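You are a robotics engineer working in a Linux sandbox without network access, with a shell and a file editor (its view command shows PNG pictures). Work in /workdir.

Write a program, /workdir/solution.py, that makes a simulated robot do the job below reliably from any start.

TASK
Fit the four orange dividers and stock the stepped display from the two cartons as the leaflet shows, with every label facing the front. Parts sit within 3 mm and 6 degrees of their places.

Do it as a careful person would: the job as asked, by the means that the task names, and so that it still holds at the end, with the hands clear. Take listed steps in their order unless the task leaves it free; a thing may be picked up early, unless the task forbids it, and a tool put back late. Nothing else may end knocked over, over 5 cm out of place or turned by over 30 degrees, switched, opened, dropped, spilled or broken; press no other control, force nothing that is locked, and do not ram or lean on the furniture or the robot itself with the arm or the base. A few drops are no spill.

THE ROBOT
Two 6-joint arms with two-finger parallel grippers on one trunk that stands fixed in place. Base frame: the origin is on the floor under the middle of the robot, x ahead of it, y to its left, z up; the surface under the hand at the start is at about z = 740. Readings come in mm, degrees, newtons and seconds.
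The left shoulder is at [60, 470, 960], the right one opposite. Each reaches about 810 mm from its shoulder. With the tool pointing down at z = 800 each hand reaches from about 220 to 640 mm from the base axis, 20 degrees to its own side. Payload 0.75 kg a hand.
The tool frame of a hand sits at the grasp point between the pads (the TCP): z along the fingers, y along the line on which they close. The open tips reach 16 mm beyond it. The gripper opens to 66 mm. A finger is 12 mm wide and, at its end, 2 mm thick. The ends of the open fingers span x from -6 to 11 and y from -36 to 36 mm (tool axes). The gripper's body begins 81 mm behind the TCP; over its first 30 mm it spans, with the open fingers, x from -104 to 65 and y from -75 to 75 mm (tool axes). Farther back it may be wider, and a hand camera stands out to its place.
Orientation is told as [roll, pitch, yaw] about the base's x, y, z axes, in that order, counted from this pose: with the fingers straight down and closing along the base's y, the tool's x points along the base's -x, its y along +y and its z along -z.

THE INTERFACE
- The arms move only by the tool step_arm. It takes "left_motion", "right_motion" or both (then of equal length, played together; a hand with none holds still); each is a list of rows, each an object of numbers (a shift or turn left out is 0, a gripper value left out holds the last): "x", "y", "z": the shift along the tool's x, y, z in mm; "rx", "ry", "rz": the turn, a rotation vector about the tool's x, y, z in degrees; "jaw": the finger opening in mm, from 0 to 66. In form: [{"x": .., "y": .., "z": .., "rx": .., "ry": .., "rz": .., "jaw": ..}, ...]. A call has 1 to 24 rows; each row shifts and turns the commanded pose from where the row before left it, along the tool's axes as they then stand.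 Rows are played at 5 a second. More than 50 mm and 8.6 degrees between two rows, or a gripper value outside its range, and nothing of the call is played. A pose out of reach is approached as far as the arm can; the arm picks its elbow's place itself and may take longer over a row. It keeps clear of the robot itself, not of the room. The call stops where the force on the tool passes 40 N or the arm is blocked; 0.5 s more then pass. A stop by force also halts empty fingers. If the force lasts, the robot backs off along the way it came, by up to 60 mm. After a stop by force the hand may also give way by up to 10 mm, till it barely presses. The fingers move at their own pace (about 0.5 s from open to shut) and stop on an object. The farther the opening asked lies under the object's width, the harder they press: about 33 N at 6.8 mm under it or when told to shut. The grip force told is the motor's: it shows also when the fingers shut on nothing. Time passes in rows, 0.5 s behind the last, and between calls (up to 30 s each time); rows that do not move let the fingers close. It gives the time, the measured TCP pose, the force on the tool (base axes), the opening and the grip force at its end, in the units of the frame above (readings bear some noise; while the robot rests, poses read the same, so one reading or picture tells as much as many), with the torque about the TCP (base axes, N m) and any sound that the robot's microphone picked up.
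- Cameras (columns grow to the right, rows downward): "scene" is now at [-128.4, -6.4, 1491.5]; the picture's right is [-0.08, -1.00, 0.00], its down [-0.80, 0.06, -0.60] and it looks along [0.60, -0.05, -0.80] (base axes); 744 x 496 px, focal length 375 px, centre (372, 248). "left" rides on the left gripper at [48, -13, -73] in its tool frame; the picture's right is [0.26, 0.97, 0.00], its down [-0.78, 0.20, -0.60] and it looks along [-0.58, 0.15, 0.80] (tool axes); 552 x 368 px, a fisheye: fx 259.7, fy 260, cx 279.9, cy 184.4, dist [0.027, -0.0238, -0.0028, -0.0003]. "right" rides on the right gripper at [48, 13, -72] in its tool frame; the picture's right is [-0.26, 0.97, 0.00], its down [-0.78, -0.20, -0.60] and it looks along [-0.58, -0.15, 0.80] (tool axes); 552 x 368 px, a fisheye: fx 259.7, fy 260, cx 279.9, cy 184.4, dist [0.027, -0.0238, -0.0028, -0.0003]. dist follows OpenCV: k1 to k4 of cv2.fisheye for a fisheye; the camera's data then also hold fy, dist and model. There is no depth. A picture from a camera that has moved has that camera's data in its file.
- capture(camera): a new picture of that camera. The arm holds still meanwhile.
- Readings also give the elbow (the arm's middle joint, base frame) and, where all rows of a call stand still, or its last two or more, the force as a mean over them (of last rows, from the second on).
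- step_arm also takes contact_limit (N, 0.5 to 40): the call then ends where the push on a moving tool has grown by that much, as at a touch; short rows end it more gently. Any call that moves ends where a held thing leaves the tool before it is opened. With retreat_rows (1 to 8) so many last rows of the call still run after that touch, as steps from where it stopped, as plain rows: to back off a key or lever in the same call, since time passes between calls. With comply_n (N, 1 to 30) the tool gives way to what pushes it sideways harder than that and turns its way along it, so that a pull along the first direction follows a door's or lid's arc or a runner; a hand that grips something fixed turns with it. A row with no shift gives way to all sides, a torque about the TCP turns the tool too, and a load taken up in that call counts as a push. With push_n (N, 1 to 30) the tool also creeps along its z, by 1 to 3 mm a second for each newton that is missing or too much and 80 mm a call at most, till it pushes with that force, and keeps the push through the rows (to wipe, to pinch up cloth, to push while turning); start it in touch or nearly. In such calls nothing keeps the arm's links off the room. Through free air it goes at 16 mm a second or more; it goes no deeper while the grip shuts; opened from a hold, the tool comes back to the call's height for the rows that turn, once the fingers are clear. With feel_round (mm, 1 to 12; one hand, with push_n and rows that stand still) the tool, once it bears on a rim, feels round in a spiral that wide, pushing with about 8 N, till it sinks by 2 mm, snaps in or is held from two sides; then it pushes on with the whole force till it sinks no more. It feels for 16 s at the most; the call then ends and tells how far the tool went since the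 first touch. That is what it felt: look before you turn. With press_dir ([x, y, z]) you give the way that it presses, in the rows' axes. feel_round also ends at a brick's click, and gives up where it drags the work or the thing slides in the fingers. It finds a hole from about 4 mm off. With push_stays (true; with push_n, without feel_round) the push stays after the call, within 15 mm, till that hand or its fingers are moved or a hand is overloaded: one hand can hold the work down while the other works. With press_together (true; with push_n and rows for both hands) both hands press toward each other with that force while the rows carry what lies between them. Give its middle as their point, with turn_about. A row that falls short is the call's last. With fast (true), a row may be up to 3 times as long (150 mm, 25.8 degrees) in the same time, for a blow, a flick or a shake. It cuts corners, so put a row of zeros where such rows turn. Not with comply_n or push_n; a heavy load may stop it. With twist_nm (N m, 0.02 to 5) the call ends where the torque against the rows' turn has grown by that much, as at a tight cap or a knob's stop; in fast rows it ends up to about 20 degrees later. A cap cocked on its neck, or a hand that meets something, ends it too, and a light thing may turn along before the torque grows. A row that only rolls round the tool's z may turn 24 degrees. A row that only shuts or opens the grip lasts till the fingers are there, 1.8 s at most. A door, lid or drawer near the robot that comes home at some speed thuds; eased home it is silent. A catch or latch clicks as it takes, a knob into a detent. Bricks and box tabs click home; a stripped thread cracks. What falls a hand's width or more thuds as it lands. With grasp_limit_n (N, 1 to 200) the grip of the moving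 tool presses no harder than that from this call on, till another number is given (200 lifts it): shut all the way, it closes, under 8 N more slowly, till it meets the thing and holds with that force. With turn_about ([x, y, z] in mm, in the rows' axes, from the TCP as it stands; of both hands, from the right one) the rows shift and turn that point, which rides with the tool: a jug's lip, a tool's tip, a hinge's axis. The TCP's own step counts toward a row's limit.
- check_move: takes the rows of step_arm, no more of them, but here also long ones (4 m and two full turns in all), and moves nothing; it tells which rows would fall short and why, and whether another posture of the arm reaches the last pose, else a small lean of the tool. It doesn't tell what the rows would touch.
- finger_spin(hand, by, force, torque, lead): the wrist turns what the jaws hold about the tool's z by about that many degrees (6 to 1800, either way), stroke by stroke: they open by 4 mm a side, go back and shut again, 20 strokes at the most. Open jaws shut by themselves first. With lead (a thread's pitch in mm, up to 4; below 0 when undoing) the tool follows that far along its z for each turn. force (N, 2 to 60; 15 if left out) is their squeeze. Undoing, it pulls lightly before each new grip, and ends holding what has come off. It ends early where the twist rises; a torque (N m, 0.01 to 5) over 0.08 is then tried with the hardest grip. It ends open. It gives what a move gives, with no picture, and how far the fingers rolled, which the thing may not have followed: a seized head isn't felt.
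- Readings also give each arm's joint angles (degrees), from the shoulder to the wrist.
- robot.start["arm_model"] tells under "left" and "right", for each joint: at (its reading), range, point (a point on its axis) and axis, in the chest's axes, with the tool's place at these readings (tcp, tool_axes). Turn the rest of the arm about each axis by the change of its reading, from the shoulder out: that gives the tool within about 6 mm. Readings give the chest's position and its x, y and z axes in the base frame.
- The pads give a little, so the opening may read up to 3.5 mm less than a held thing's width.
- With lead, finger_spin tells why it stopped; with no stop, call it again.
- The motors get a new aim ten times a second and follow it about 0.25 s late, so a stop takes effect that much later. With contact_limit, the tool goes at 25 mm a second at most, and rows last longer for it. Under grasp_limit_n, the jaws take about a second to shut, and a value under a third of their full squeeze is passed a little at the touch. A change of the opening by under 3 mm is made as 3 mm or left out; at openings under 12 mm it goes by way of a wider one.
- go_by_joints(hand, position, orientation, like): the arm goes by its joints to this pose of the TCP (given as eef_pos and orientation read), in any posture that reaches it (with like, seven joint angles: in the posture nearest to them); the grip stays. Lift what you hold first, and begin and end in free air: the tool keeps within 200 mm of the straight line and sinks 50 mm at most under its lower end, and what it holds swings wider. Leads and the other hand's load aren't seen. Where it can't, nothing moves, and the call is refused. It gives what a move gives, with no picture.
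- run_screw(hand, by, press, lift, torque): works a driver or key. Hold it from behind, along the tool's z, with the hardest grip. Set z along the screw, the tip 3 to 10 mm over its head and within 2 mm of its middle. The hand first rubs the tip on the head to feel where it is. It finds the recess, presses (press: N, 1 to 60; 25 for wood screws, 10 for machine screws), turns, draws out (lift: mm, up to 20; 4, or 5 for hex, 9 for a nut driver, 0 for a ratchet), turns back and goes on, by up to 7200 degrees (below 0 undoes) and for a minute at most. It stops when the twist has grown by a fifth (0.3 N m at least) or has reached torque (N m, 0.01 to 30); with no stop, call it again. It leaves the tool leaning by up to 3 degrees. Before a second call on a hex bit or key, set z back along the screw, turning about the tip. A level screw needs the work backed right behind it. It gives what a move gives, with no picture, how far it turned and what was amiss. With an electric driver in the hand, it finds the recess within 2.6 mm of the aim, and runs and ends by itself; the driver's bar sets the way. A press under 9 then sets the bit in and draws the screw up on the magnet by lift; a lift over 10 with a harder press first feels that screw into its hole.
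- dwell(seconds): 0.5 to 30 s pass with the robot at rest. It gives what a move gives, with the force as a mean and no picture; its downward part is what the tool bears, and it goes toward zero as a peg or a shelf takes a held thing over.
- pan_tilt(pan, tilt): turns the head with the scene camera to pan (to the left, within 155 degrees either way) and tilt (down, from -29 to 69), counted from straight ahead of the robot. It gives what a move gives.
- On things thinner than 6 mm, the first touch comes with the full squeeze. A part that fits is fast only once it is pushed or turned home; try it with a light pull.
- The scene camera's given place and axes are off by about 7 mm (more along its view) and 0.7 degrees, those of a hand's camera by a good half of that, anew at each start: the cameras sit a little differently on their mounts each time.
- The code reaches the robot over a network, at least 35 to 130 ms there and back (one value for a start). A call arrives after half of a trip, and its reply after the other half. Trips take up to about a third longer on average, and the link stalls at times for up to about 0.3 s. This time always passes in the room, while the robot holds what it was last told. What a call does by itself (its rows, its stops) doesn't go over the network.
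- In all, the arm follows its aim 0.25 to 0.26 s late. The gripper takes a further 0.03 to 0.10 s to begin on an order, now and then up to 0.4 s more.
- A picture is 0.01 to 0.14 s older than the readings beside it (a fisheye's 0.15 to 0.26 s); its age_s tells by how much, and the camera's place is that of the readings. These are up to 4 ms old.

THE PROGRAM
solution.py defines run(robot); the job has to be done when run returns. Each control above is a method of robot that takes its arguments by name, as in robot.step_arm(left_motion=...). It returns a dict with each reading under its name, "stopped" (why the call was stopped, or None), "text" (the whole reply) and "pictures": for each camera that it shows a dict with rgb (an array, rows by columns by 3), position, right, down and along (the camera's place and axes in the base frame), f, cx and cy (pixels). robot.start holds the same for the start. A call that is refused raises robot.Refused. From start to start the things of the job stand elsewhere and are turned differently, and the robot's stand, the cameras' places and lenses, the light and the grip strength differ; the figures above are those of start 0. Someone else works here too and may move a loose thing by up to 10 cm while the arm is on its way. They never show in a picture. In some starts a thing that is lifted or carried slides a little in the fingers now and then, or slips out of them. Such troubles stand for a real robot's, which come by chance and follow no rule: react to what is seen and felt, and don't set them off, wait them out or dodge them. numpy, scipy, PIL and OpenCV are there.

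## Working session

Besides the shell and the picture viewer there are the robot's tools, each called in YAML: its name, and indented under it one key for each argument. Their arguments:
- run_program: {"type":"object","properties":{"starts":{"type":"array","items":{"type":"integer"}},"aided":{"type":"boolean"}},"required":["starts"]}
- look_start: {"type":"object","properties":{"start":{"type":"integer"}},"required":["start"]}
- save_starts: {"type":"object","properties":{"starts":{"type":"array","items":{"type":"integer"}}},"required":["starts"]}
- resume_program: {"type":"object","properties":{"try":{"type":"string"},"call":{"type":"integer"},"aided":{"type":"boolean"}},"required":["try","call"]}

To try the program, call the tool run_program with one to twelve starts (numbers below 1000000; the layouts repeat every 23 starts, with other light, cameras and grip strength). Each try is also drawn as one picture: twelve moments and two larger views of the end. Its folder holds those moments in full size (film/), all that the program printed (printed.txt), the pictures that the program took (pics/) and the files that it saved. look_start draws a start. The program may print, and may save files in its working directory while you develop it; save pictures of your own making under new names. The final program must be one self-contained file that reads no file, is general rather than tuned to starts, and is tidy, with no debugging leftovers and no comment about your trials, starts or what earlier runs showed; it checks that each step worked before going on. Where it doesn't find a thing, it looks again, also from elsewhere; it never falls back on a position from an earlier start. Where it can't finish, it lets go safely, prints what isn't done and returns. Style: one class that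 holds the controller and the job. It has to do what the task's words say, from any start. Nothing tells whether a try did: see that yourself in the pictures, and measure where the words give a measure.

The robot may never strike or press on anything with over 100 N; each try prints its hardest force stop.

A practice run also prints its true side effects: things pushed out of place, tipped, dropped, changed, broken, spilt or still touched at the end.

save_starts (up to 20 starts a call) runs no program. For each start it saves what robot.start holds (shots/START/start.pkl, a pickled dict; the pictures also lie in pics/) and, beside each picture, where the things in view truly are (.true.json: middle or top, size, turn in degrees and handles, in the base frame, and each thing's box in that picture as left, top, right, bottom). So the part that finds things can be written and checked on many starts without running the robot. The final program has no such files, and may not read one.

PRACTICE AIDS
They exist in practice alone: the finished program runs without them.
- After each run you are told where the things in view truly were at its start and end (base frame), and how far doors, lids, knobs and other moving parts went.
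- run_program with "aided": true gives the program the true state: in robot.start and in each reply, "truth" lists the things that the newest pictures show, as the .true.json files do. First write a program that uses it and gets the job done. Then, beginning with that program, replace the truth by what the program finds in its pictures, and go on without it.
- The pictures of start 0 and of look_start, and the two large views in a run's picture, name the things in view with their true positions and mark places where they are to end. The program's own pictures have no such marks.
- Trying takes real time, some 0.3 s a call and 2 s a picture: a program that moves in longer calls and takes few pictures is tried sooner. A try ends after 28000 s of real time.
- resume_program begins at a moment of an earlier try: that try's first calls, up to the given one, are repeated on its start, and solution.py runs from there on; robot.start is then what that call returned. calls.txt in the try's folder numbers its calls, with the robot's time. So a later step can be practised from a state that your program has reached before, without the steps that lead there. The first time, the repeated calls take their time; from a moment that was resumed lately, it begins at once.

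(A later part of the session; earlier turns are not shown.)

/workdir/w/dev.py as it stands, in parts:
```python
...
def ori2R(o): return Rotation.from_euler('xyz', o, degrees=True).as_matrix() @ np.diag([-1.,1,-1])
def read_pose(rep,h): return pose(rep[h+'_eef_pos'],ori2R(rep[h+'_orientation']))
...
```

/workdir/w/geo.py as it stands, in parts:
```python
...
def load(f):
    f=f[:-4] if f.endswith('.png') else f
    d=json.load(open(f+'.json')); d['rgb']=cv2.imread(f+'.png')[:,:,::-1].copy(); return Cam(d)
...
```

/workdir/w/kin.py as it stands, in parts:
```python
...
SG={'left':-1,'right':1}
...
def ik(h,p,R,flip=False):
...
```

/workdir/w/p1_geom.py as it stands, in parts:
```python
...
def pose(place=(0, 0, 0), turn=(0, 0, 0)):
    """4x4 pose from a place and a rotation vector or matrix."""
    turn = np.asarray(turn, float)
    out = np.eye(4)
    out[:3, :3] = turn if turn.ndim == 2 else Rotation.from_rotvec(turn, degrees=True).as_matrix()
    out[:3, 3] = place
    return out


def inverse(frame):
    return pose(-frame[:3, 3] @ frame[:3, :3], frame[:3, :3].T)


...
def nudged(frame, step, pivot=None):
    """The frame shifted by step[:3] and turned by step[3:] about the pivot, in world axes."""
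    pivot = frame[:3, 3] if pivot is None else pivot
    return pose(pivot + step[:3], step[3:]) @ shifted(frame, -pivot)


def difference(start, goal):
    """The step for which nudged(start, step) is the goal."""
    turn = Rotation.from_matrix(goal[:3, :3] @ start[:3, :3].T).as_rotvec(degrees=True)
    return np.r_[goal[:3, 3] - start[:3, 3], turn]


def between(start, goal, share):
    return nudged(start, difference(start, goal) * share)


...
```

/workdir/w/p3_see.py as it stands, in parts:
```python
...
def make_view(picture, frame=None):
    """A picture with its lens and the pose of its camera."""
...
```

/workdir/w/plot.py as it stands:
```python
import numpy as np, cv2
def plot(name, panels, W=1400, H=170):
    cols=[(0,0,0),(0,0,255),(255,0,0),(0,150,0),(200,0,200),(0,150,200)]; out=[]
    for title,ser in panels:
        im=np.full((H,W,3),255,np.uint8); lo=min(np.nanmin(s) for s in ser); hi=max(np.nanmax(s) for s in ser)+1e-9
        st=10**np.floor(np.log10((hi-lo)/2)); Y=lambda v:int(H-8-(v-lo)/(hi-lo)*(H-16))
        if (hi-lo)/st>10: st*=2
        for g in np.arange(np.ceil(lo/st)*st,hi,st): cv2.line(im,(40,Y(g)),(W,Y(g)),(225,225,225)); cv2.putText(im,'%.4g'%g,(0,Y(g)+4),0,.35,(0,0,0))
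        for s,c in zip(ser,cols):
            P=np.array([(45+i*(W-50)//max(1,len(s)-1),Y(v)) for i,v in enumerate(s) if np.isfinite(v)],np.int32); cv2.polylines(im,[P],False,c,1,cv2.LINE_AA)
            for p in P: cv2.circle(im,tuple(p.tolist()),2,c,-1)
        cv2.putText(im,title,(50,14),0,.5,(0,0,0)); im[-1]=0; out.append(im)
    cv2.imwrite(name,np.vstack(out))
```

```bash
cd /workdir/w && export OMP_NUM_THREADS=1 OPENBLAS_NUM_THREADS=1; cat > t.py <<'E'
from dev import *
import kin
res=pickle.load(open('cal.pkl','rb'))
def chain(h,q,th):
    s=kin.SG[h]; q=q+th['off']
    def frames(q):
        T=pose([60,-470*s,960]); out=[]
        T=T@pose(turn=[0,0,s*q[0]]); out.append((T,2))
        T=T@pose(turn=[0,q[1],0]); out.append((T,1))
        T=T@pose([60,0,300+th['len'][0]],[0,q[2],0]); out.append((T,1))
        T=T@pose([0,0,200],[0,0,s*q[3]]); out.append((T,2))
        T=T@pose([0,0,100+th['len'][1]],[0,q[4],0]); out.append((T,1))
        T=T@pose([0,0,70],[0,0,s*q[5]]); out.append((T,2))
        return out,T@pose([0,0,129.8])
    F,T=frames(q)
    ms=[(1,(F[1][0]@[20,0,200,1])[:3],1.0),(2,(F[2][0]@[0,0,130,1])[:3],.75),(4,(F[4][0]@[0,0,50,1])[:3],.12),(5,(F[5][0]@[-15,0,30,1])[:3],.6)]
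    tq=np.array([sum(np.cross(c-F[j][0][:3,3],[0,0,-9.81*m/1000])@F[j][0][:3,F[j][1]] for k,c,m in ms if k>=j) for j in range(6)])*[s,1,1,s,1,s]
    F,T=frames(q+th['flex']*tq+th['play']*np.tanh(tq/.03))
    return nudged(T,th['base'],np.array([550,0,800.]))@pose(th['tool'][:3],th['tool'][3:])@MOUNTS[h],tq
def run(rows,S,verbose=False):
    ks=list(S); sig=np.concatenate([S[k] for k in ks]); cut=np.cumsum([len(S[k]) for k in ks])[:-1]
    def un(x): return dict(zip(ks,np.split(x*sig,cut)))
    Ls=[np.linalg.cholesky(np.linalg.inv(np.linalg.inv(r['info']+np.eye(6)*1e-6)*.3+np.diag([.3,.3,.3,.08,.08,.08])**2)).T for r in rows]
    qs=[kin.ik(r['h'],r['read'][:3,3],r['read'][:3,:3]) for r in rows]
    def E(x): return np.array([difference(chain(r['h'],q,un(x))[0],r['cam']) for r,q in zip(rows,qs)])
    f=lambda x:np.r_[np.einsum('nij,nj->ni',Ls,E(x)).ravel(),x]
    o=least_squares(f,np.zeros(len(sig)),loss='soft_l1',f_scale=2); e=E(o.x)
    print('  cost',round(o.cost,1),'rms',e.std(0))
    if verbose: print({k:v.round(2) for k,v in un(o.x).items()}); print(np.c_[e,qs,[chain(r['h'],q,un(o.x))[1] for r,q in zip(rows,qs)]].round(1))
z=np.zeros(6)
for name,h in(('005_start20','right'),('005_start20','left')):
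    rows=[r for r in res[name] if r['h']==h]; print(name,h)
    B=dict(off=z,len=np.zeros(2),flex=z,play=z,base=np.array([10,10,5,.1,.1,1]),tool=np.array([3,3,3,.4,.4,.4]))
    for lab,ch in(('tool rot',dict(tool=np.array([3,3,3,3,3,3]))),('off',dict(off=np.array([1,1,1,2,2,2]))),('off+flex',dict(off=np.array([1,1,1,2,2,2]),flex=np.array([0,.3,.3,1,1,1]))),
        ('off+play',dict(off=np.array([1,1,1,2,2,2]),play=np.array([0,0,0,.5,.5,.5]))),
        ('off+toolrot',dict(off=np.array([1,1,1,2,2,2]),tool=np.full(6,3))),
        ('all',dict(off=np.array([1,1,1,2,2,2]),flex=np.array([0,.3,.3,1,1,1]),play=np.array([0,0,0,.5,.5,.5]),tool=np.full(6,3),len=np.array([2,2])))):
        print(lab,end=''); run(rows,{**B,**ch},lab=='all')
E
time python3 t.py
```

```text
005_start20 right
tool rot  cost 96.7 rms [0.52 0.39 0.75 0.18 0.2  0.17]
off  cost 27.1 rms [0.29 0.33 0.32 0.05 0.09 0.03]
off+flex  cost 21.3 rms [0.26 0.24 0.27 0.04 0.09 0.03]
off+play  cost 26.8 rms [0.29 0.33 0.32 0.05 0.08 0.03]
off+toolrot  cost 26.7 rms [0.29 0.33 0.32 0.05 0.09 0.03]
all  cost 18.3 rms [0.22 0.22 0.28 0.04 0.08 0.03]
{'off': array([ 0.14,  0.16, -0.26,  0.09,  1.13, -0.06]), 'len': array([0.89, 0.88]), 'flex': array([ 0.  , -0.  , -0.08,  0.11, -0.24,  0.01]), 'play': array([ 0.  , -0.  , -0.  , -0.02, -0.  ,  0.05]), 'base': array([11.83,  5.32, -0.91,  0.16,  0.43,  0.55]), 'tool': array([ 3.08,  1.51, -3.1 ,  0.21, -0.22, -0.17])}
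[[ -0.4   0.5  -0.3  -0.1  -0.1  -0.   25.1   7.6  91.3   0.1  80.6  15.5   0.    5.    3.1   0.    0.1   0. ]
 [  0.3   0.1   0.5  -0.    0.1   0.   36.   22.2  84.4   0.2  73.9  35.7   0.    6.4   3.    0.    0.1  -0. ]
 [  0.1   0.    0.1  -0.    0.1  -0.   38.8  41.   57.9   0.2  81.4  38.7   0.    8.    3.1   0.1   0.1  -0. ]
 [ -0.2  -0.4   0.    0.   -0.    0.   42.6  41.2  65.7  -4.2  65.2  24.5   0.    8.1   3.1   0.1   0.2  -0. ]
 [  0.2  -0.1   0.1  -0.1   0.1  -0.   24.2  38.   59.7   0.3  83.5  -5.2   0.    7.8   3.1  -0.    0.1   0. ]
 [ -0.   -0.1  -0.2  -0.   -0.    0.   35.2  41.6  48.1  -4.1  81.7  25.2   0.    8.2   3.2   0.1   0.2  -0. ]
 [  0.1  -0.3   0.2   0.1   0.1   0.   45.4  42.3  58.1  -6.   60.5  17.6   0.    8.3   3.3   0.1   0.3  -0. ]
 [  0.1   0.4   0.   -0.   -0.    0.   54.3  42.4  65.5 -26.1  53.   56.6   0.    8.3   3.2   0.3   0.2  -0. ]
 [  0.2   0.1   0.3  -0.1   0.1  -0.   32.7  41.   61.9  -6.6  53.7  15.8   0.    8.3   3.3   0.1   0.3  -0. ]
 [ -0.4  -0.   -0.4  -0.   -0.2  -0.   17.1  40.8  47.9   5.6  83.2 -32.4   0.    8.2   3.2  -0.1   0.2   0. ]
 [  0.3   0.1   0.2   0.    0.1   0.   37.8  45.2  51.9   4.8  54.   -9.3   0.    8.7   3.4  -0.1   0.4   0. ]
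 [ -0.3  -0.   -0.2   0.   -0.1  -0.1  37.3  21.7 112.8 -38.7  16.2  52.1   0.    5.9   2.6   0.1   0.3  -0. ]
 [  0.1  -0.1  -0.3   0.   -0.1   0.   45.6  32.1  82.2  -0.4  65.6  45.6   0.    7.1   2.9   0.1   0.1  -0. ]
 [  0.1   0.2   0.3   0.    0.1  -0.1  43.2  26.1  96.4  -0.3  58.3   3.4   0.    6.4   2.7   0.    0.1  -0. ]
 [  0.1   0.2   0.5  -0.    0.1   0.   52.7  37.9  73.8  -0.1  68.4  72.5   0.    7.6   2.9   0.1   0.   -0. ]]
005_start20 left
tool rot  cost 152.6 rms [0.58 0.58 0.63 0.28 0.39 0.5 ]
off  cost 11.9 rms [0.33 0.22 0.27 0.05 0.08 0.05]
off+flex  cost 10.6 rms [0.33 0.21 0.32 0.05 0.08 0.05]
off+play  cost 11.7 rms [0.32 0.21 0.28 0.05 0.08 0.05]
off+toolrot  cost 10.9 rms [0.33 0.23 0.28 0.05 0.08 0.05]
all  cost 9.1 rms [0.26 0.21 0.32 0.05 0.08 0.05]
{'off': array([-1.05,  0.26, -0.28,  1.99, -0.21,  0.88]), 'len': array([1.11, 0.15]), 'flex': array([ 0.  ,  0.  , -0.15, -0.28, -0.26,  0.01]), 'play': array([-0.  ,  0.  ,  0.  , -0.03, -0.04,  0.09]), 'base': array([ 2.64,  7.36, -0.52, -0.17,  0.15,  0.12]), 'tool': array([-0.92,  1.4 ,  1.11,  0.2 , -0.29, -2.05])}
[[ -0.6   0.   -0.7   0.   -0.2   0.   46.   33.1  52.4   0.1  94.3  26.2  -0.    7.5   3.2   0.    0.1   0. ]
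 [  0.2   0.5   0.3  -0.1   0.1  -0.1  45.3  44.   51.9   0.2  84.1  35.1  -0.    8.3   3.1   0.    0.1   0. ]
 [  0.   -0.   -0.   -0.    0.   -0.   43.3  48.9  43.6  -0.5  77.8   3.6  -0.    8.7   3.3  -0.    0.2   0. ]
 [  0.4  -0.    0.1  -0.    0.1   0.   39.8  48.9  39.2  -2.3  77.4  10.2  -0.    8.8   3.3   0.    0.2   0. ]
 [  0.1  -0.    0.4   0.    0.1  -0.   51.1  46.2  54.5 -10.   57.6  24.6  -0.    8.6   3.3   0.1   0.3   0. ]
 [ -0.1  -0.1  -0.1   0.    0.    0.1  33.1  54.8  30.4   5.9  75.8 -16.9  -0.    9.1   3.4  -0.1   0.3   0. ]
 [ -0.1  -0.2  -0.2   0.1  -0.    0.   53.3  39.9  78.8 -32.2  36.   55.4  -0.    7.9   3.1   0.2   0.3   0. ]
 [ -0.    0.1   0.2  -0.1  -0.1  -0.   55.8  48.2  50.6  -1.3  71.3   6.1  -0.    8.7   3.2   0.    0.2   0. ]]
real	0m27.988s
user	0m27.926s
sys	0m0.028s
```

```bash
cd /workdir
sed -n 1,100p runs/006_start10/printed.txt | cut -c1-190
```

```text
left [ 330  620 1050] err [-2.4 -0.6 -6.1] [-0.9  0.1  0.1] q [-29.6, -9.5, 0.0, 103.7, 0.7, 86.4, -29.6] F [-3.9, -1.8, -2.0] t 3.6
right [ 500 -200 1000] err [-1.5 -3.4  1.4] [ 0.1  0.7 -0.2] q [32.9, 18.2, 0.0, 78.8, -4.5, 64.1, 14.4] F [-4.5, -2.0, -0.7] t 5.4
[34.81 41.84 66.63  0.39 21.53 -0.48]
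right [620. -80. 920.] err [-2.8 -3.1 -1. ] [-0.4  1.  -0.4] q [34.8, 41.4, 0.0, 67.1, 0.2, 22.5, 0.0] F [-5.5, -3.9, 0.3] t 7.2
creep 8.2 [-0.02 -0.3   0.38 -0.13  0.62  0.5 ] [-2.  -1.8 -1. ]
creep 9.3 [-0.01 -0.27  0.32 -0.14  0.66  0.51] [-1.9 -1.7 -0.9]
creep 10.4 [-0.   -0.23  0.24 -0.16  0.69  0.54] [-1.8 -1.5 -0.9]
creep 11.5 [ 0.01 -0.23  0.21 -0.18  0.72  0.56] [-1.8 -1.4 -0.8]
creep 12.5 [ 0.01 -0.23  0.26 -0.18  0.56  0.57] [-1.7 -1.3 -0.8]
creep 13.6 [ 0.   -0.16  0.14 -0.16  0.62  0.54] [-1.4 -1.2 -0.8]
creep 17.2 [ 0.01 -0.12  0.06 -0.19  0.66  0.57] [-1.3 -1.  -0.8]
creep 20.7 [-0.01 -0.07 -0.01  0.13  0.68  0.26] [-1.2 -0.8 -0.9]
creep 24.3 [-0.01 -0.06 -0.    0.13  0.66  0.26] [-1.2 -0.8 -1. ]
creep 27.9 [ 0.   -0.02 -0.03  0.09  0.64  0.31] [-1.2 -0.6 -1.3]
0 [ 0.22  0.56  0.8   1.07  1.42  1.57  2.03  2.04  1.53  1.47  1.11  0.79  0.41  0.18 -0.38 -0.43 -0.84 -0.99 -1.38 -1.58 -1.97 -1.92 -1.53 -1.39 -0.95 -0.73 -0.43 -0.1 ]
1 [ 0.36  0.48  0.84  1.27  1.47  1.76  1.94  1.96  1.94  1.95  2.    1.96  1.94  1.92  1.68  1.35  1.23  0.9   0.5   0.19 -0.1  -0.26 -0.27 -0.27 -0.29 -0.26 -0.2   0.08]
2 [-0.74 -0.57 -0.52  0.42  0.85  0.83  1.14  1.06  0.79  0.52  0.15 -0.01 -0.48 -0.72 -0.86 -1.19 -1.54 -1.61 -1.73 -2.17 -2.43 -2.48 -2.25 -2.22 -1.63 -1.47 -1.03 -0.88]
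3 [ 0.75  1.34  1.27  2.    1.19  1.73  1.79  1.85  2.33  2.08  1.61  1.86  1.05  1.07  0.12  0.95  0.42  0.41  0.01 -0.74 -0.74 -0.71 -0.74 -0.75 -0.57 -0.02 -0.23 -0.25]
4 [ 1.19  1.21  1.68  1.68  1.66  2.3   2.28  2.22  2.29  2.31  1.79  1.61  1.63  1.27  0.76  0.06  0.09  0.15 -0.34 -0.94 -1.04 -1.53 -1.26 -1.16 -0.9  -0.41  0.08  0.08]
5 [ 0.13  0.46 -0.31  0.75  0.76  1.31  1.31  1.31  1.29  0.51  0.53  0.51  0.24 -0.09 -0.54 -0.88 -1.95 -1.62 -1.94 -2.16 -2.16 -2.18 -2.18 -1.61 -1.61 -0.61 -0.86  0.46]
servo 0 0 [1.55 1.31 4.65] [ 0.05  0.07 -1.14 -0.52  1.16  0.94] [0. 0. 0. 0. 0. 0.]
servo 0 1 [-0.65  1.31 -0.55] [ 0.01  0.09 -0.06  1.26  0.01 -1.19] [-0.05 -0.07  1.14  0.52 -1.16 -0.94]
servo 0 2 [-1.05  1.11 -1.55] [ 0.01  0.11  0.06  1.25 -0.03 -1.18] [-0.06 -0.16  1.2  -0.74 -1.16  0.26]
servo 0 3 [-0.35 -0.79 -2.75] [ 0.04  0.05  0.53 -0.76 -0.7   0.61] [-0.07 -0.27  1.14 -1.98 -1.13  1.44]
servo 0 4 [-0.35 -0.99 -3.05] [ 0.02  0.08  0.48 -0.75 -0.58  0.59] [-0.11 -0.32  0.61 -1.22 -0.44  0.82]
servo 0 5 [-0.45  0.51  0.15] [ 0.01  0.1  -0.49  0.29  0.9  -0.06] [-0.13 -0.4   0.13 -0.47  0.14  0.24]
servo 0 6 [1.05 1.61 2.35] [ 0.01  0.1  -0.52  0.52  0.13 -0.54] [-0.15 -0.49  0.62 -0.76 -0.76  0.3 ]
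servo 1 0 [ -2.53   3.14 -20.74] [ 0.29  1.97 -0.45  0.5   0.36 -0.41] [0. 0. 0. 0. 0. 0.]
servo 1 1 [ 0.87 -0.86  2.66] [-0.12 -0.11 -0.39  0.3   0.59 -0.18] [-0.29 -1.97  0.45 -0.5  -0.36  0.41]
servo 1 2 [ 1.17 -0.86  3.16] [-0.14 -0.15 -0.31  0.27  0.35 -0.16] [-0.17 -1.87  0.84 -0.8  -0.94  0.59]
servo 1 3 [ 0.97 -1.46  1.26] [-0.15 -0.16  0.15 -0.04 -0.19  0.2 ] [-0.03 -1.72  1.14 -1.07 -1.29  0.75]
servo 1 4 [ 0.47 -1.06  0.86] [-0.13 -0.17  0.25  0.24 -0.29 -0.24] [ 0.12 -1.55  0.99 -1.03 -1.1   0.56]
servo 1 5 [-0.03  0.24  1.16] [-0.01 -0.14  0.19  0.18 -0.35 -0.17] [ 0.25 -1.38  0.74 -1.28 -0.81  0.8 ]
servo 1 6 [-2.13  0.54 -0.34] [ 0.21 -0.2   0.33 -0.49  0.1   0.46] [ 0.27 -1.23  0.55 -1.46 -0.46  0.98]
servo 2 0 [-0.53 -0.17 -0.18] [ 0.04 -0.01 -0.11 -0.18  0.42  0.31] [0. 0. 0. 0. 0. 0.]
servo 2 1 [-0.03  0.53  0.02] [ 0.06  0.13 -0.36 -0.16  0.43  0.37] [-0.04  0.01  0.11  0.18 -0.42 -0.31]
servo 2 2 [0.17 2.93 0.62] [ 0.06  0.28 -0.5   1.07 -0.09 -1.26] [-0.09 -0.13  0.47  0.33 -0.84 -0.69]
servo 2 3 [ 0.17  0.13 -2.58] [ 0.05  0.26 -0.02 -0.41 -0.13  0.61] [-0.16 -0.41  0.96 -0.73 -0.75  0.57]
servo 2 4 [-0.63  0.63 -3.18] [ 0.06  0.25  0.06  0.12 -0.11  0.18] [-0.21 -0.67  0.99 -0.32 -0.62 -0.03]
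servo 2 5 [-0.93 -0.67 -4.48] [-0.01  0.24  0.12  0.11  0.24 -0.3 ] [-0.26 -0.91  0.92 -0.44 -0.51 -0.22]
servo 2 6 [-0.63 -0.77 -4.18] [-0.09  0.26  0.02  0.55  0.31 -0.68] [-0.25 -1.16  0.8  -0.55 -0.75  0.08]
servo 3 0 [-1.45  2.41 -0.64] [ 0.18  0.25 -0.56  0.37  0.71  0.04] [0. 0. 0. 0. 0. 0.]
servo 3 1 [-0.05  1.41  0.16] [ 0.08  0.3  -0.77  0.15  0.77 -0.02] [-0.13 -0.17  0.39 -0.26 -0.5  -0.03]
servo 3 2 [ 0.45  1.21 -0.74] [ 0.01  0.25 -0.23  0.42 -0.22 -0.44] [-0.18 -0.38  0.93 -0.36 -1.04 -0.02]
servo 3 3 [-0.55  0.11 -3.94] [-0.06  0.27  0.16  0.8  -0.22 -0.84] [-0.19 -0.56  1.09 -0.66 -0.88  0.29]
servo 3 4 [ 0.35 -0.99 -4.04] [-0.04  0.3   0.11 -0.36 -0.21  0.37] [-0.15 -0.75  0.98 -1.22 -0.73  0.88]
servo 3 5 [ 0.15 -1.49 -4.54] [-0.08  0.3   0.11 -0.23 -0.01  0.29] [-0.12 -0.96  0.9  -0.96 -0.58  0.62]
servo 3 6 [-0.75 -1.39 -4.14] [-0.06  0.21  0.04  0.05  0.44 -0.16] [-0.07 -1.17  0.83 -0.8  -0.57  0.42]
servo 4 0 [  1.83   0.72 -17.08] [-0.12  2.1  -1.29  0.56  0.73 -0.16] [0. 0. 0. 0. 0. 0.]
servo 4 1 [-0.57  0.12 -6.78] [ 0.07  0.65 -0.33 -0.41  0.56  0.6 ] [ 0.08 -1.47  0.91 -0.4  -0.51  0.11]
servo 4 2 [-1.97  1.32 -1.58] [ 0.08 -0.06  0.38  0.9  -0.16 -1.04] [ 0.04 -1.93  1.14 -0.11 -0.9  -0.31]
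servo 4 3 [-1.67  0.42 -1.68] [ 0.11 -0.12  0.5   0.05 -0.28 -0.06] [-0.02 -1.89  0.87 -0.74 -0.79  0.42]
servo 4 4 [-1.37 -0.08 -1.18] [ 0.07 -0.16  0.47 -0.09 -0.22  0.11] [-0.09 -1.8   0.52 -0.77 -0.59  0.47]
servo 4 5 [0.43 0.32 3.22] [ 0.   -0.16 -0.25 -0.04  0.2   0.05] [-0.15 -1.69  0.19 -0.71 -0.44  0.38]
servo 4 6 [0.53 0.22 3.72] [-0.01 -0.18 -0.3  -0.03  0.28  0.04] [-0.15 -1.58  0.36 -0.68 -0.58  0.35]
servo 5 0 [-0.58  5.64  5.33] [ 0.29  0.19 -1.31  1.23  0.88 -0.93] [0. 0. 0. 0. 0. 0.]
servo 5 1 [1.42 0.54 0.23] [-0.13  0.29 -0.58  0.91  0.26 -0.62] [-0.2  -0.13  0.92 -0.86 -0.61  0.65]
servo 5 2 [ 1.42 -1.26 -1.67] [-0.11  0.29 -0.37 -0.33  0.39  0.1 ] [-0.11 -0.34  1.33 -1.5  -0.79  1.08]
servo 5 3 [ 0.52 -1.96 -4.57] [-0.1   0.29  0.17 -0.52 -0.04  0.5 ] [-0.03 -0.54  1.58 -1.27 -1.07  1.01]
servo 5 4 [-0.98 -0.96 -5.57] [ 0.05  0.27  0.36 -0.65 -0.1   0.66] [ 0.04 -0.74  1.46 -0.91 -1.04  0.66]
servo 5 5 [-2.28  1.04 -5.57] [ 0.1   0.29  0.32  0.76 -0.14 -0.75] [ 0.   -0.93  1.21 -0.45 -0.97  0.2 ]
servo 5 6 [-1.58 -0.46 -5.57] [ 0.09  0.25  0.33 -0.34  0.03  0.46] [-0.07 -1.13  0.98 -0.99 -0.87  0.73]
right [ 450 -200  950] err [ 3.4  3.2 -9. ] [-0.3  0.7  0.4] q [34.7, 26.7, 0.0, 75.0, 0.2, 79.2, 34.2] F [6.0, 4.5, -0.8] t 204.4
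66 65.9 0.0 205.2
56 56.0 0.1 206.3
46 46.1 0.0 207.3
36 36.0 0.1 208.4
26 26.0 0.1 209.4
16 16.0 0.1 210.6
8 8.0 0.1 211.7
0 0.0 25.7 212.7
20 20.0 0.2 213.8
40 40.0 0.0 214.8
66 65.9 0.0 215.9
right [ 330 -650 1050] err [ 0.1  4.  -6.2] [ 1.3 -0.  -0.1] q [-33.7, -6.4, 0.0, 100.5, 1.1, 86.7, -33.8] F [-3.7, 1.9, -2.3] t 219.4
left [450 200 950] err [-1.2 -0.8  2.4] [-0.7  0.2 -0.1] q [34.6, 24.4, 0.0, 76.4, 0.7, 79.0, 4.3] F [-4.1, 3.7, -1.2] t 222.6
66 65.9 0.0 223.4
56 56.0 0.0 224.4
46 46.1 0.1 225.3
36 36.0 0.0 226.4
26 26.0 0.1 227.7
16 16.0 0.1 228.7
8 8.0 0.0 229.8
0 0.0 25.7 230.8
20 20.0 0.0 231.9
40 40.0 0.0 232.9
66 65.9 0.0 234.0
```

```bash
cd /workdir/w && export OMP_NUM_THREADS=1 OPENBLAS_NUM_THREADS=1; cat > t.py <<'E'
from dev import *
import kin
log=pickle.load(open('../runs/006_start10/log.pkl','rb'))
for r in log:
    if r['tag'] in('jaw','creep'): print(r['tag'],r['right_eef_pos'],r['right_orientation'],r['right_joint angles'],'  ',r['left_eef_pos'],r['left_joint angles'])
for r in log:
    if r['tag']=='sweep 0':
        h='right'; print(np.delete(r['right_joint angles'],2)-kin.ik(h,*r['cmd'][h]), kin.ik(h,r['right_eef_pos'],ori2R(r['right_orientation']))-kin.ik(h,*r['cmd'][h]))
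print([r['text'] for r in log if r['tag']=='sweep 0'][0])
E
python3 t.py
```

```text
creep [618.0, -81.8, 919.0] [0.4, -49.3, 34.4] [34.8, 41.6, 0.0, 66.8, 0.2, 22.3, 0.0]    [328.5, 619.5, 1044.5] [-29.6, -9.4, 0.0, 103.5, 0.8, 86.4, -29.6]
creep [618.1, -81.7, 919.1] [0.4, -49.3, 34.4] [34.8, 41.7, 0.0, 66.8, 0.2, 22.3, 0.0]    [328.6, 619.5, 1044.6] [-29.6, -9.4, 0.0, 103.4, 0.8, 86.5, -29.6]
creep [618.2, -81.5, 919.1] [0.4, -49.3, 34.4] [34.8, 41.7, 0.0, 66.8, 0.2, 22.3, 0.0]    [328.7, 619.5, 1044.7] [-29.6, -9.4, 0.0, 103.4, 0.8, 86.5, -29.6]
creep [618.2, -81.4, 919.2] [0.4, -49.3, 34.4] [34.8, 41.7, 0.0, 66.7, 0.2, 22.3, 0.0]    [328.7, 619.6, 1044.8] [-29.6, -9.3, 0.0, 103.4, 0.8, 86.5, -29.6]
creep [618.3, -81.3, 919.2] [0.4, -49.4, 34.4] [34.8, 41.7, 0.0, 66.7, 0.2, 22.3, 0.0]    [328.8, 619.6, 1044.8] [-29.6, -9.3, 0.0, 103.4, 0.8, 86.5, -29.6]
creep [618.6, -81.2, 919.2] [0.4, -49.4, 34.4] [34.8, 41.7, 0.0, 66.7, 0.2, 22.3, 0.0]    [328.9, 619.6, 1044.9] [-29.6, -9.3, 0.0, 103.4, 0.8, 86.5, -29.6]
creep [618.7, -81.0, 919.2] [0.4, -49.4, 34.4] [34.8, 41.8, 0.0, 66.6, 0.3, 22.2, 0.0]    [328.8, 619.7, 1044.9] [-29.6, -9.3, 0.0, 103.3, 0.8, 86.5, -29.6]
creep [618.8, -80.8, 919.1] [0.5, -49.4, 34.4] [34.8, 41.8, 0.0, 66.6, 0.3, 22.2, 0.0]    [328.9, 619.7, 1045.0] [-29.6, -9.3, 0.0, 103.3, 0.8, 86.5, -29.6]
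creep [618.8, -80.8, 919.0] [0.5, -49.4, 34.4] [34.8, 41.9, 0.0, 66.5, 0.3, 22.2, 0.0]    [329.0, 619.7, 1045.0] [-29.6, -9.3, 0.0, 103.2, 0.8, 86.5, -29.6]
creep [618.8, -80.6, 918.7] [0.5, -49.4, 34.4] [34.8, 41.9, 0.0, 66.5, 0.3, 22.2, 0.0]    [329.1, 619.8, 1045.1] [-29.6, -9.2, 0.0, 103.2, 0.8, 86.5, -29.6]
jaw [452.7, -196.7, 941.1] [-0.3, 0.9, 0.4] [34.7, 26.7, 0.0, 75.0, 0.3, 79.3, 34.2]    [329.7, 619.7, 1044.5] [-29.6, -9.1, 0.0, 103.2, 0.9, 86.6, -29.7]
jaw [452.6, -196.8, 941.3] [-0.3, 0.9, 0.1] [34.7, 26.6, 0.0, 75.0, 0.3, 79.3, 34.5]    [329.7, 619.7, 1044.5] [-29.6, -9.1, 0.0, 103.2, 0.9, 86.6, -29.7]
jaw [452.5, -196.9, 941.4] [-0.3, 0.9, 0.1] [34.7, 26.6, 0.0, 75.0, 0.3, 79.3, 34.5]    [329.7, 619.7, 1044.5] [-29.6, -9.1, 0.0, 103.2, 0.9, 86.6, -29.7]
jaw [452.4, -197.0, 941.5] [-0.3, 0.9, 0.1] [34.7, 26.6, 0.0, 75.1, 0.3, 79.3, 34.5]    [329.7, 619.7, 1044.5] [-29.6, -9.1, 0.0, 103.2, 0.9, 86.6, -29.7]
jaw [452.3, -197.1, 941.6] [-0.3, 0.9, 0.1] [34.7, 26.5, 0.0, 75.1, 0.3, 79.4, 34.5]    [329.7, 619.7, 1044.5] [-29.6, -9.1, 0.0, 103.2, 0.9, 86.6, -29.7]
jaw [451.2, -197.7, 941.3] [-0.2, 1.1, 0.1] [34.6, 26.4, 0.0, 75.4, 0.5, 79.3, 34.4]    [329.7, 619.7, 1044.5] [-29.6, -9.1, 0.0, 103.2, 0.9, 86.6, -29.7]
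jaw [450.9, -198.1, 941.6] [-0.3, 1.2, 0.1] [34.6, 26.4, 0.0, 75.4, 0.5, 79.4, 34.4]    [329.7, 619.7, 1044.5] [-29.6, -9.1, 0.0, 103.2, 0.9, 86.6, -29.7]
jaw [450.6, -198.4, 942.0] [-0.4, 1.3, 0.1] [34.6, 26.4, 0.0, 75.3, 0.5, 79.7, 34.4]    [329.7, 619.7, 1044.5] [-29.6, -9.1, 0.0, 103.2, 0.9, 86.6, -29.7]
jaw [451.7, -197.5, 942.0] [-0.1, 0.9, 0.1] [34.6, 26.3, 0.0, 75.3, 0.5, 79.2, 34.4]    [329.7, 619.7, 1044.5] [-29.6, -9.1, 0.0, 103.2, 0.9, 86.6, -29.7]
jaw [451.7, -197.5, 942.2] [-0.1, 0.9, 0.1] [34.6, 26.3, 0.0, 75.3, 0.5, 79.2, 34.4]    [329.7, 619.7, 1044.5] [-29.6, -9.1, 0.0, 103.2, 0.9, 86.6, -29.7]
jaw [451.7, -197.5, 942.4] [-0.1, 0.9, 0.1] [34.6, 26.3, 0.0, 75.3, 0.5, 79.2, 34.4]    [329.7, 619.7, 1044.5] [-29.6, -9.1, 0.0, 103.2, 0.9, 86.6, -29.7]
jaw [330.5, -646.5, 1044.2] [1.3, 0.0, 0.0] [-33.8, -6.3, 0.0, 100.3, 1.0, 86.7, -33.8]    [449.3, 199.0, 952.3] [34.6, 24.6, 0.0, 76.2, 0.7, 79.0, 4.3]
jaw [330.5, -646.4, 1044.0] [1.3, 0.0, -0.1] [-33.8, -6.3, 0.0, 100.3, 1.0, 86.8, -33.8]    [449.5, 199.1, 952.3] [34.6, 24.6, 0.0, 76.2, 0.6, 79.0, 4.3]
jaw [330.5, -646.4, 1044.1] [1.3, 0.0, -0.1] [-33.8, -6.3, 0.0, 100.3, 1.0, 86.8, -33.8]    [449.6, 199.1, 952.4] [34.6, 24.6, 0.0, 76.2, 0.6, 79.0, 4.3]
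jaw [330.6, -646.5, 1044.1] [1.3, 0.0, -0.1] [-33.8, -6.3, 0.0, 100.2, 1.0, 86.8, -33.8]    [449.8, 199.2, 952.4] [34.6, 24.6, 0.0, 76.1, 0.5, 79.0, 4.3]
jaw [330.6, -646.6, 1044.2] [1.3, 0.0, -0.1] [-33.8, -6.3, 0.0, 100.2, 1.0, 86.8, -33.8]    [450.1, 199.4, 952.5] [34.6, 24.8, 0.0, 75.7, 0.5, 79.4, 4.3]
jaw [330.7, -646.6, 1044.3] [1.3, 0.0, -0.1] [-33.8, -6.3, 0.0, 100.2, 1.0, 86.8, -33.8]    [450.3, 199.4, 952.4] [34.6, 24.8, 0.0, 75.7, 0.4, 79.4, 4.3]
jaw [330.7, -646.7, 1044.3] [1.3, 0.0, -0.1] [-33.8, -6.3, 0.0, 100.2, 1.0, 86.8, -33.8]    [450.4, 199.5, 952.3] [34.6, 24.8, 0.0, 75.7, 0.4, 79.4, 4.3]
jaw [330.7, -646.7, 1044.3] [1.3, 0.0, -0.1] [-33.8, -6.3, 0.0, 100.2, 1.0, 86.8, -33.8]    [450.5, 199.6, 952.3] [34.6, 24.9, 0.0, 75.7, 0.3, 79.4, 4.3]
jaw [330.7, -646.7, 1044.4] [1.3, 0.0, -0.1] [-33.8, -6.2, 0.0, 100.2, 1.0, 86.8, -33.8]    [450.8, 199.5, 952.5] [34.6, 24.9, 0.0, 75.7, 0.2, 79.4, 4.3]
jaw [330.8, -646.8, 1044.4] [1.3, 0.0, -0.1] [-33.8, -6.2, 0.0, 100.1, 1.0, 86.8, -33.8]    [450.9, 199.7, 952.4] [34.6, 24.9, 0.0, 75.7, 0.2, 79.4, 4.3]
jaw [330.8, -646.8, 1044.4] [1.3, 0.0, -0.1] [-33.8, -6.2, 0.0, 100.1, 1.0, 86.8, -33.8]    [451.4, 198.7, 952.4] [34.6, 24.9, 0.0, 75.6, 0.2, 79.3, 4.3]
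[-0.11  0.06 -0.13  0.61  0.67 -0.22] [-0.08 -0.   -0.05  0.32  0.66  0.1 ]
[-0.01  0.06 -0.13  0.51  0.27 -0.12] [-0.04  0.02 -0.04  0.53  0.22 -0.07]
[-0.11  0.16 -0.13  0.31  0.47 -0.12] [-0.1  -0.04  0.1   0.26  0.24  0.02]
[-0.11  0.16 -0.23  0.81  0.47 -0.52] [-0.13  0.03 -0.03  0.69  0.4  -0.27]
[-0.01  0.16 -0.23  0.31  0.47  0.08] [-0.08  0.08 -0.11  0.32  0.42  0.11]
[-0.21  0.16 -0.23  1.01  0.47 -0.62] [-0.23  0.05 -0.05  1.17  0.4  -0.78]
[-0.01  0.16 -0.23  0.31  0.47  0.28] [-0.07  0.06 -0.03  0.45  0.36  0.12]
[ 0.29  0.16 -0.23  0.61  0.47 -0.02] [ 0.24  0.06 -0.03  0.68  0.36 -0.08]
[-0.01  0.16 -0.23  1.51  0.47 -1.22] [ 0.03  0.06 -0.06  1.47  0.41 -1.15]
[ 0.29  0.16 -0.33  0.71  0.87 -0.42] [ 0.27  0.06 -0.12  0.56  0.76 -0.27]
[ 0.19  0.16 -0.43  0.41  0.67 -0.22] [ 0.21  0.08 -0.32  0.42  0.64 -0.19]
[ 0.19  0.16 -0.43  0.61  0.67 -0.42] [ 0.19  0.12 -0.38  0.46  0.56 -0.23]
[ 0.09  0.26 -0.43  1.31  0.67 -1.12] [ 0.11  0.09 -0.34  1.23  0.55 -0.94]
[ 0.19  0.26 -0.63  0.81  0.87 -0.72] [ 0.18  0.16 -0.51  0.68  0.75 -0.51]
[-0.11  0.36 -0.73  1.71  0.87 -1.62] [-0.08  0.28 -0.66  1.85  0.9  -1.63]
[ 0.19  0.36 -0.73  0.91  0.27 -0.72] [ 0.17  0.25 -0.6   0.85  0.25 -0.55]
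[ 0.09  0.36 -0.73  1.11  0.67 -1.02] [ 0.06  0.25 -0.56  1.21  0.51 -1.08]
[ 0.19  0.36 -0.73  1.11  0.47 -0.92] [ 0.21  0.28 -0.58  0.96  0.4  -0.68]
[ 0.19  0.36 -0.73  0.91  0.47 -0.72] [ 0.12  0.24 -0.47  1.09  0.33 -0.93]
[ 0.19  0.36 -0.73  0.51  0.47 -0.52] [ 0.22  0.24 -0.48  0.49  0.44 -0.45]
[ 0.09  0.36 -0.73  0.81  0.47 -0.42] [ 0.13  0.27 -0.5   0.71  0.33 -0.38]
[-0.11  0.46 -0.73  0.31  0.47 -0.02] [-0.12  0.26 -0.44  0.14  0.28  0.24]
[-0.01  0.46 -0.73  0.01  0.57  0.08] [-0.03  0.29 -0.48  0.24  0.49 -0.05]
[-0.21  0.46 -0.73  0.81  0.57 -0.52] [-0.19  0.32 -0.51  0.76  0.5  -0.44]
[-0.11  0.46 -0.73  0.21  0.57  0.08] [-0.05  0.33 -0.52  0.2   0.48  0.17]
[-0.11  0.46 -0.63  0.71  0.57 -0.32] [-0.13  0.35 -0.51  0.7   0.46 -0.28]
[-0.11  0.46 -0.73  0.51  0.77 -0.02] [-0.13  0.33 -0.48  0.75  0.76 -0.26]
[-0.11  0.46 -0.53  0.41  0.37 -0.02] [-0.1   0.35 -0.4   0.45  0.25  0.03]
time: 28.7
left_eef_pos: [329.1, 619.8, 1045.0]
left_orientation: [-1.0, 0.0, 0.1]
left_wrist_force: [-1.7, -1.1, 0.3]
left_wrist_torque: [0.01, 0.0, 0.0]
left_grip_width: 65.9
left_finger_force: 0.1
left_joint angles: [-29.6, -9.2, 0.0, 103.2, 0.8, 86.5, -29.6]
left_elbow: [69.1, 474.9, 1266.0]
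right_eef_pos: [617.2, -78.2, 918.7]
right_orientation: [0.6, -49.4, 34.6]
right_wrist_force: [-3.8, -3.1, 0.4]
right_wrist_torque: [-0.01, -0.08, 0.03]
right_grip_width: 65.9
right_finger_force: 0.0
right_joint angles: [35.0, 41.9, 0.0, 66.5, 1.0, 22.2, -0.7]
right_elbow: [260.9, -329.9, 1143.1]
right joints allow a turn about the tool's z of: [170.0, -170.0]
chest position: [0.1, 0.0, 959.9]
chest axes: [[1.0, 0.0, 0.0], [0.0, 1.0, 0.0], [0.0, 0.0, 1.0]]
head pan, tilt: [-1.1, 39.5]
```

```bash
cd /workdir/w && export OMP_NUM_THREADS=1 OPENBLAS_NUM_THREADS=1; python3 - <<'E'
s=open('p1_geom.py').read()
s=s.replace("turn if turn.ndim == 2 else Rotation.from_rotvec(turn, degrees=True).as_matrix()","turn if turn.ndim == 2 else cv2.Rodrigues(np.radians(turn))[0]")
s=s.replace("""    turn = Rotation.from_matrix(goal[:3, :3] @ start[:3, :3].T).as_rotvec(degrees=True)
    return np.r_[goal[:3, 3] - start[:3, 3], turn]""","""    turn = Rotation.from_matrix(goal[:3, :3] @ start[:3, :3].T).as_rotvec(degrees=True)
    return np.concatenate([goal[:3, 3] - start[:3, 3], turn])""")
open('p1_geom.py','w').write(s)
E
cat > p5_arm.py <<'E'


# ------------------------------------------------------------------ the arms

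SIDES = {'left': 1, 'right': -1}
LINKS = ((0, 0, 0), (0, 0, 0), (60, 0, 300), (0, 0, 200), (0, 0, 100), (0, 0, 70), (0, 0, 129.8))
AXES = np.array([Z, Y, Y, Z, Y, Z, Z])
UPPER_ARM, FOREARM, HAND = np.hypot(60, 300), 300.0, 199.8
CRANK = np.degrees(np.arctan2(60, 300))
# Weight (N) and its centre for the link behind each joint.
WEIGHTS = np.array([0, 9.8, 7.4, 0, 1.2, 5.9])
CENTRES = np.array([(0, 0, 0, 1), (20, 0, 200, 1), (0, 0, 130, 1), (0, 0, 0, 1), (0, 0, 50, 1), (-15, 0, 30, 1)])


def shoulder(hand):
    return np.array([60.0, 470 * SIDES[hand], 960])


def chain(hand, joints):
    """The frames behind the six joints, and last that of the tool."""
    frames = [pose(shoulder(hand))]
    for link, axis, angle in zip(LINKS, AXES, [*joints, 0]):
        frames.append(frames[-1] @ pose(link, axis * angle))
    return np.array(frames[1:])


def loads(frames):
    """The torque (N m) that the arm's weight puts on each joint."""
    centres = np.einsum('jab,jb->ja', frames[:6, :3], CENTRES)
    levers = (np.triu(WEIGHTS * np.ones((6, 1)))[..., None] * (centres - frames[:6, None, :3, 3])).sum(1)
    axes = np.einsum('jab,jb->ja', frames[:6, :3, :3], AXES[:6])
    return (levers[:, 0] * axes[:, 1] - levers[:, 1] * axes[:, 0]) / 1000


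def wrist_of(tool):
    return tool[..., :3, 3] - HAND * tool[..., :3, 2]


def joints_for(hand, tool):
    """Joint angles for one tool pose or many; the arm is straight where it can't reach."""
    x, y, z = np.moveaxis(wrist_of(tool) - shoulder(hand), -1, 0)
    waist = np.arctan2(y, x)
    elbow = np.arccos(np.clip((x * x + y * y + z * z - UPPER_ARM ** 2 - FOREARM ** 2) / (2 * UPPER_ARM * FOREARM), -1, 1))
    upper = np.arctan2(np.hypot(x, y), z) - np.arctan2(FOREARM * np.sin(elbow), UPPER_ARM + FOREARM * np.cos(elbow))
    out = np.stack([np.cos(waist), np.sin(waist), 0 * waist], -1)
    along = out * np.sin(upper + elbow)[..., None] + Z * np.cos(upper + elbow)[..., None]
    across = np.cross(Z, out)
    m = np.stack([np.cross(across, along), across, along], -2) @ tool[..., :3, :3]
    angles = [waist, upper, elbow, np.arctan2(m[..., 1, 2], m[..., 0, 2]),
              np.arccos(np.clip(m[..., 2, 2], -1, 1)), np.arctan2(m[..., 2, 1], -m[..., 2, 0])]
    return np.degrees(np.stack(angles, -1)) + [0, -CRANK, CRANK, 0, 0, 0]


def tool_pose(place, azimuth, pitch, roll=0.0):
    """Fingers down, leant forward by pitch and sideways by roll, then turned to the azimuth."""
    return pose(place, Z * azimuth) @ pose(turn=X * roll) @ pose(turn=Y * (180 - pitch))
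E
cat > t.py <<'E'
from dev import *
from plot import plot
D=[]
for run in('004_start0','005_start20','006_start10'):
    log=pickle.load(open(f'../runs/{run}/log.pkl','rb')); prev={}
    for r in log:
        if r['tag'].startswith('go '):
            h=r['tag'][3:]; qc=joints_for(h,pose(*r['cmd'][h])); q=joints_for(h,read_pose(r,h))
            if h in prev:
                before=joints_for(h,between(pose(*r['cmd'][h]),prev[h],.2))
                D.append(np.c_[q-qc,qc-before,loads(chain(h,q)),qc])
            prev[h]=pose(*r['cmd'][h])
D=np.array(D); print(D.shape)
for j in range(6):
    d=D[:,j]; m=abs(d[:,1])>.5; d=d[m]; s=np.sign(d[:,1])
    A=np.c_[np.ones(len(d)),d[:,2],s,s*abs(d[:,2])]; x=np.linalg.solve(A.T@A+np.eye(4)*.05,A.T@d[:,0]); print(j,len(d),x.round(3),(d[:,0]-A@x).std().round(2),'tau',d[:,2].min().round(2),d[:,2].max().round(2))
    if j in(1,2): print(d[np.lexsort((d[:,2],s))].round(1).T)
E=[]
for i in range(23):
    s=pickle.load(open(f'../shots/{i}/start.pkl','rb'))
    E.append([difference(MOUNTS[h],inverse(read_pose(s,h))@make_view(s['pictures'][h]).pose) for h in SIDES])
print(np.mean(E,0),np.std(E,0)); print({k:v for k,v in s['pictures']['left'].items() if k!='rgb'})
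E
python3 t.py
```

```text
(66, 6, 4)
0 51 [0.01 0.   0.12 0.  ] 0.26 tau 0.0 0.0
1 54 [-0.37  0.12 -0.03 -0.11] 0.44 tau 3.1 9.79
[[ 1.3  1.2  1.1  1.   1.8  1.   0.8  1.5  2.   2.1  1.9 -0.5 -0.3 -0.3  0.1 -0.4 -1.3 -0.4 -0.5 -0.2 -0.7 -0.4 -0.4 -0.5 -1.  -0.4  1.   0.3 -0.2 -0.3 -0.3 -0.  -0.5
   0.5 -0.2  0.1 -0.5 -0.8  0.4 -0.8 -0.3 -0.  -0.2 -0.8  0.2 -0.5 -0.8 -1.   0.1 -1.2 -1.  -0.4 -0.2  0.1]
 [-2.8 -2.  -1.4 -3.  -1.8 -2.1 -1.2 -2.6 -0.9 -1.6 -0.5  4.   3.7  5.5  2.9  6.1  8.8  1.1  1.7  3.2 13.7 13.2 13.1  3.6  6.9  3.1  0.7  1.1  4.3  0.5  1.6  1.6  2.5
   0.6  0.6  0.8  6.1  5.5  5.5  3.8  6.7  1.2  2.9  1.1  1.2  2.5  5.4  1.9  4.   9.5  6.5  3.   2.5  2.1]
 [ 6.   6.4  6.5  6.5  6.9  7.7  7.7  8.1  8.4  8.6  9.6  3.1  3.4  3.5  3.5  4.6  4.7  5.1  6.4  6.4  6.6  6.6  6.7  7.2  7.5  7.6  7.9  8.   8.1  8.2  8.2  8.3  8.3
   8.3  8.3  8.4  8.4  8.5  8.6  8.7  8.7  8.7  8.7  8.7  9.1  9.2  9.2  9.2  9.4  9.5  9.7  9.7  9.8  9.8]
 [20.7 26.2 25.3 18.8 24.7 30.8 31.3 34.  38.2 41.5 56.2 -9.6 -6.6 -6.6 -6.6  3.8  5.5  8.2 18.8 22.5 23.5 23.5 24.7 32.8 33.9 38.6 37.4 38.6 41.5 35.7 41.3 42.  44.6
  42.4 41.4 42.5 41.8 45.8 45.8 48.8 43.4 44.1 45.8 49.5 49.9 55.8 55.9 52.7 53.5 56.9 62.3 59.7 62.1 64.2]]
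2 59 [ 0.38 -0.1  -0.16 -0.18] 0.74 tau 2.55 3.72
[[  1.    0.9   0.2   0.3   0.1   0.4   0.5   1.4   1.    1.4   1.8   1.1   1.3   1.8   0.7   0.    0.6   0.5   1.    1.1   0.1  -1.    1.5   1.    1.2   0.4   1.
    1.1   1.2   1.2   0.6   0.5   0.6  -0.6  -0.1   2.5   0.7   2.9   0.4  -1.4   2.1   1.2   0.2   1.2  -0.3  -0.6  -0.1  -1.2  -0.3  -0.9  -0.3  -0.5  -0.6  -2.3
   -1.3  -0.5  -0.2  -0.8  -0.3]
 [ -7.1  -5.7  -2.3  -6.6 -15.9  -3.5  -0.8  -4.7  -6.9  -4.8  -4.2  -6.4  -9.4 -11.1  -7.4 -17.7 -18.4  -3.3  -8.6  -5.6  -3.5  -8.   -8.   -1.9  -1.5  -0.6  -3.7
  -10.2 -11.4  -3.   -1.4  -2.5  -4.9  -1.2  -1.6  -7.8  -9.1 -10.8  -1.8  -3.6 -12.9  -6.2  -2.3  -4.9   5.5   8.9   2.8   1.2   3.4   1.7   0.5   1.    1.8   1.2
    1.5   4.1   1.4   1.3   1.1]
 [  2.9   2.9   3.    3.1   3.1   3.1   3.1   3.1   3.1   3.2   3.2   3.2   3.2   3.2   3.2   3.2   3.2   3.2   3.3   3.3   3.3   3.3   3.3   3.3   3.3   3.4   3.4
    3.4   3.4   3.5   3.5   3.5   3.5   3.5   3.5   3.6   3.6   3.6   3.6   3.6   3.7   3.7   3.7   3.7   2.6   2.6   2.7   3.1   3.1   3.1   3.1   3.3   3.4   3.4
    3.5   3.5   3.7   3.7   3.7]
 [ 80.8  72.4  83.9  57.1  76.4  58.8  51.5 102.6  99.5  99.5 102.6  99.5  51.4  83.2  87.3  68.7  68.7  63.7  49.9  46.6  47.2  40.3  40.3  42.9  37.3  60.9  26.8
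   72.5  28.5  51.5  56.2  50.5  66.6  56.3  61.9  18.7  43.9  17.5  55.   19.7  30.9  20.8  43.9  28.6 101.8 112.6  96.   76.4  78.4  66.   91.1  57.7  54.3  47.4
   64.9  62.5  31.4  36.1  36.6]]
3 42 [-0.04  0.4  -0.4   0.3 ] 0.59 tau -0.29 0.27
4 56 [ 0.01  0.28 -0.29 -0.3 ] 0.41 tau 0.02 0.62
5 61 [ 0.08 -0.17 -0.17  0.18] 0.48 tau -0.0 0.0
[[ 0.19  0.2   0.07  0.    0.04  0.  ]
 [ 0.12 -0.16  0.21 -0.04  0.09  0.01]] [[1.05 0.91 0.2  0.05 0.06 0.05]
 [0.81 0.78 0.81 0.06 0.06 0.05]]
{'position': array([ 219.9,   93.4, 1141.8]), 'right': array([-0.25,  0.97,  0.02]), 'down': array([0.78, 0.19, 0.59]), 'along': array([ 0.57,  0.16, -0.8 ]), 'f': 259.7, 'cx': 279.9, 'cy': 184.4, 'fy': 260.0, 'dist': array([ 0.03, -0.02, -0.  , -0.  ]), 'model': 'fisheye', 'age_s': 0.218}
```

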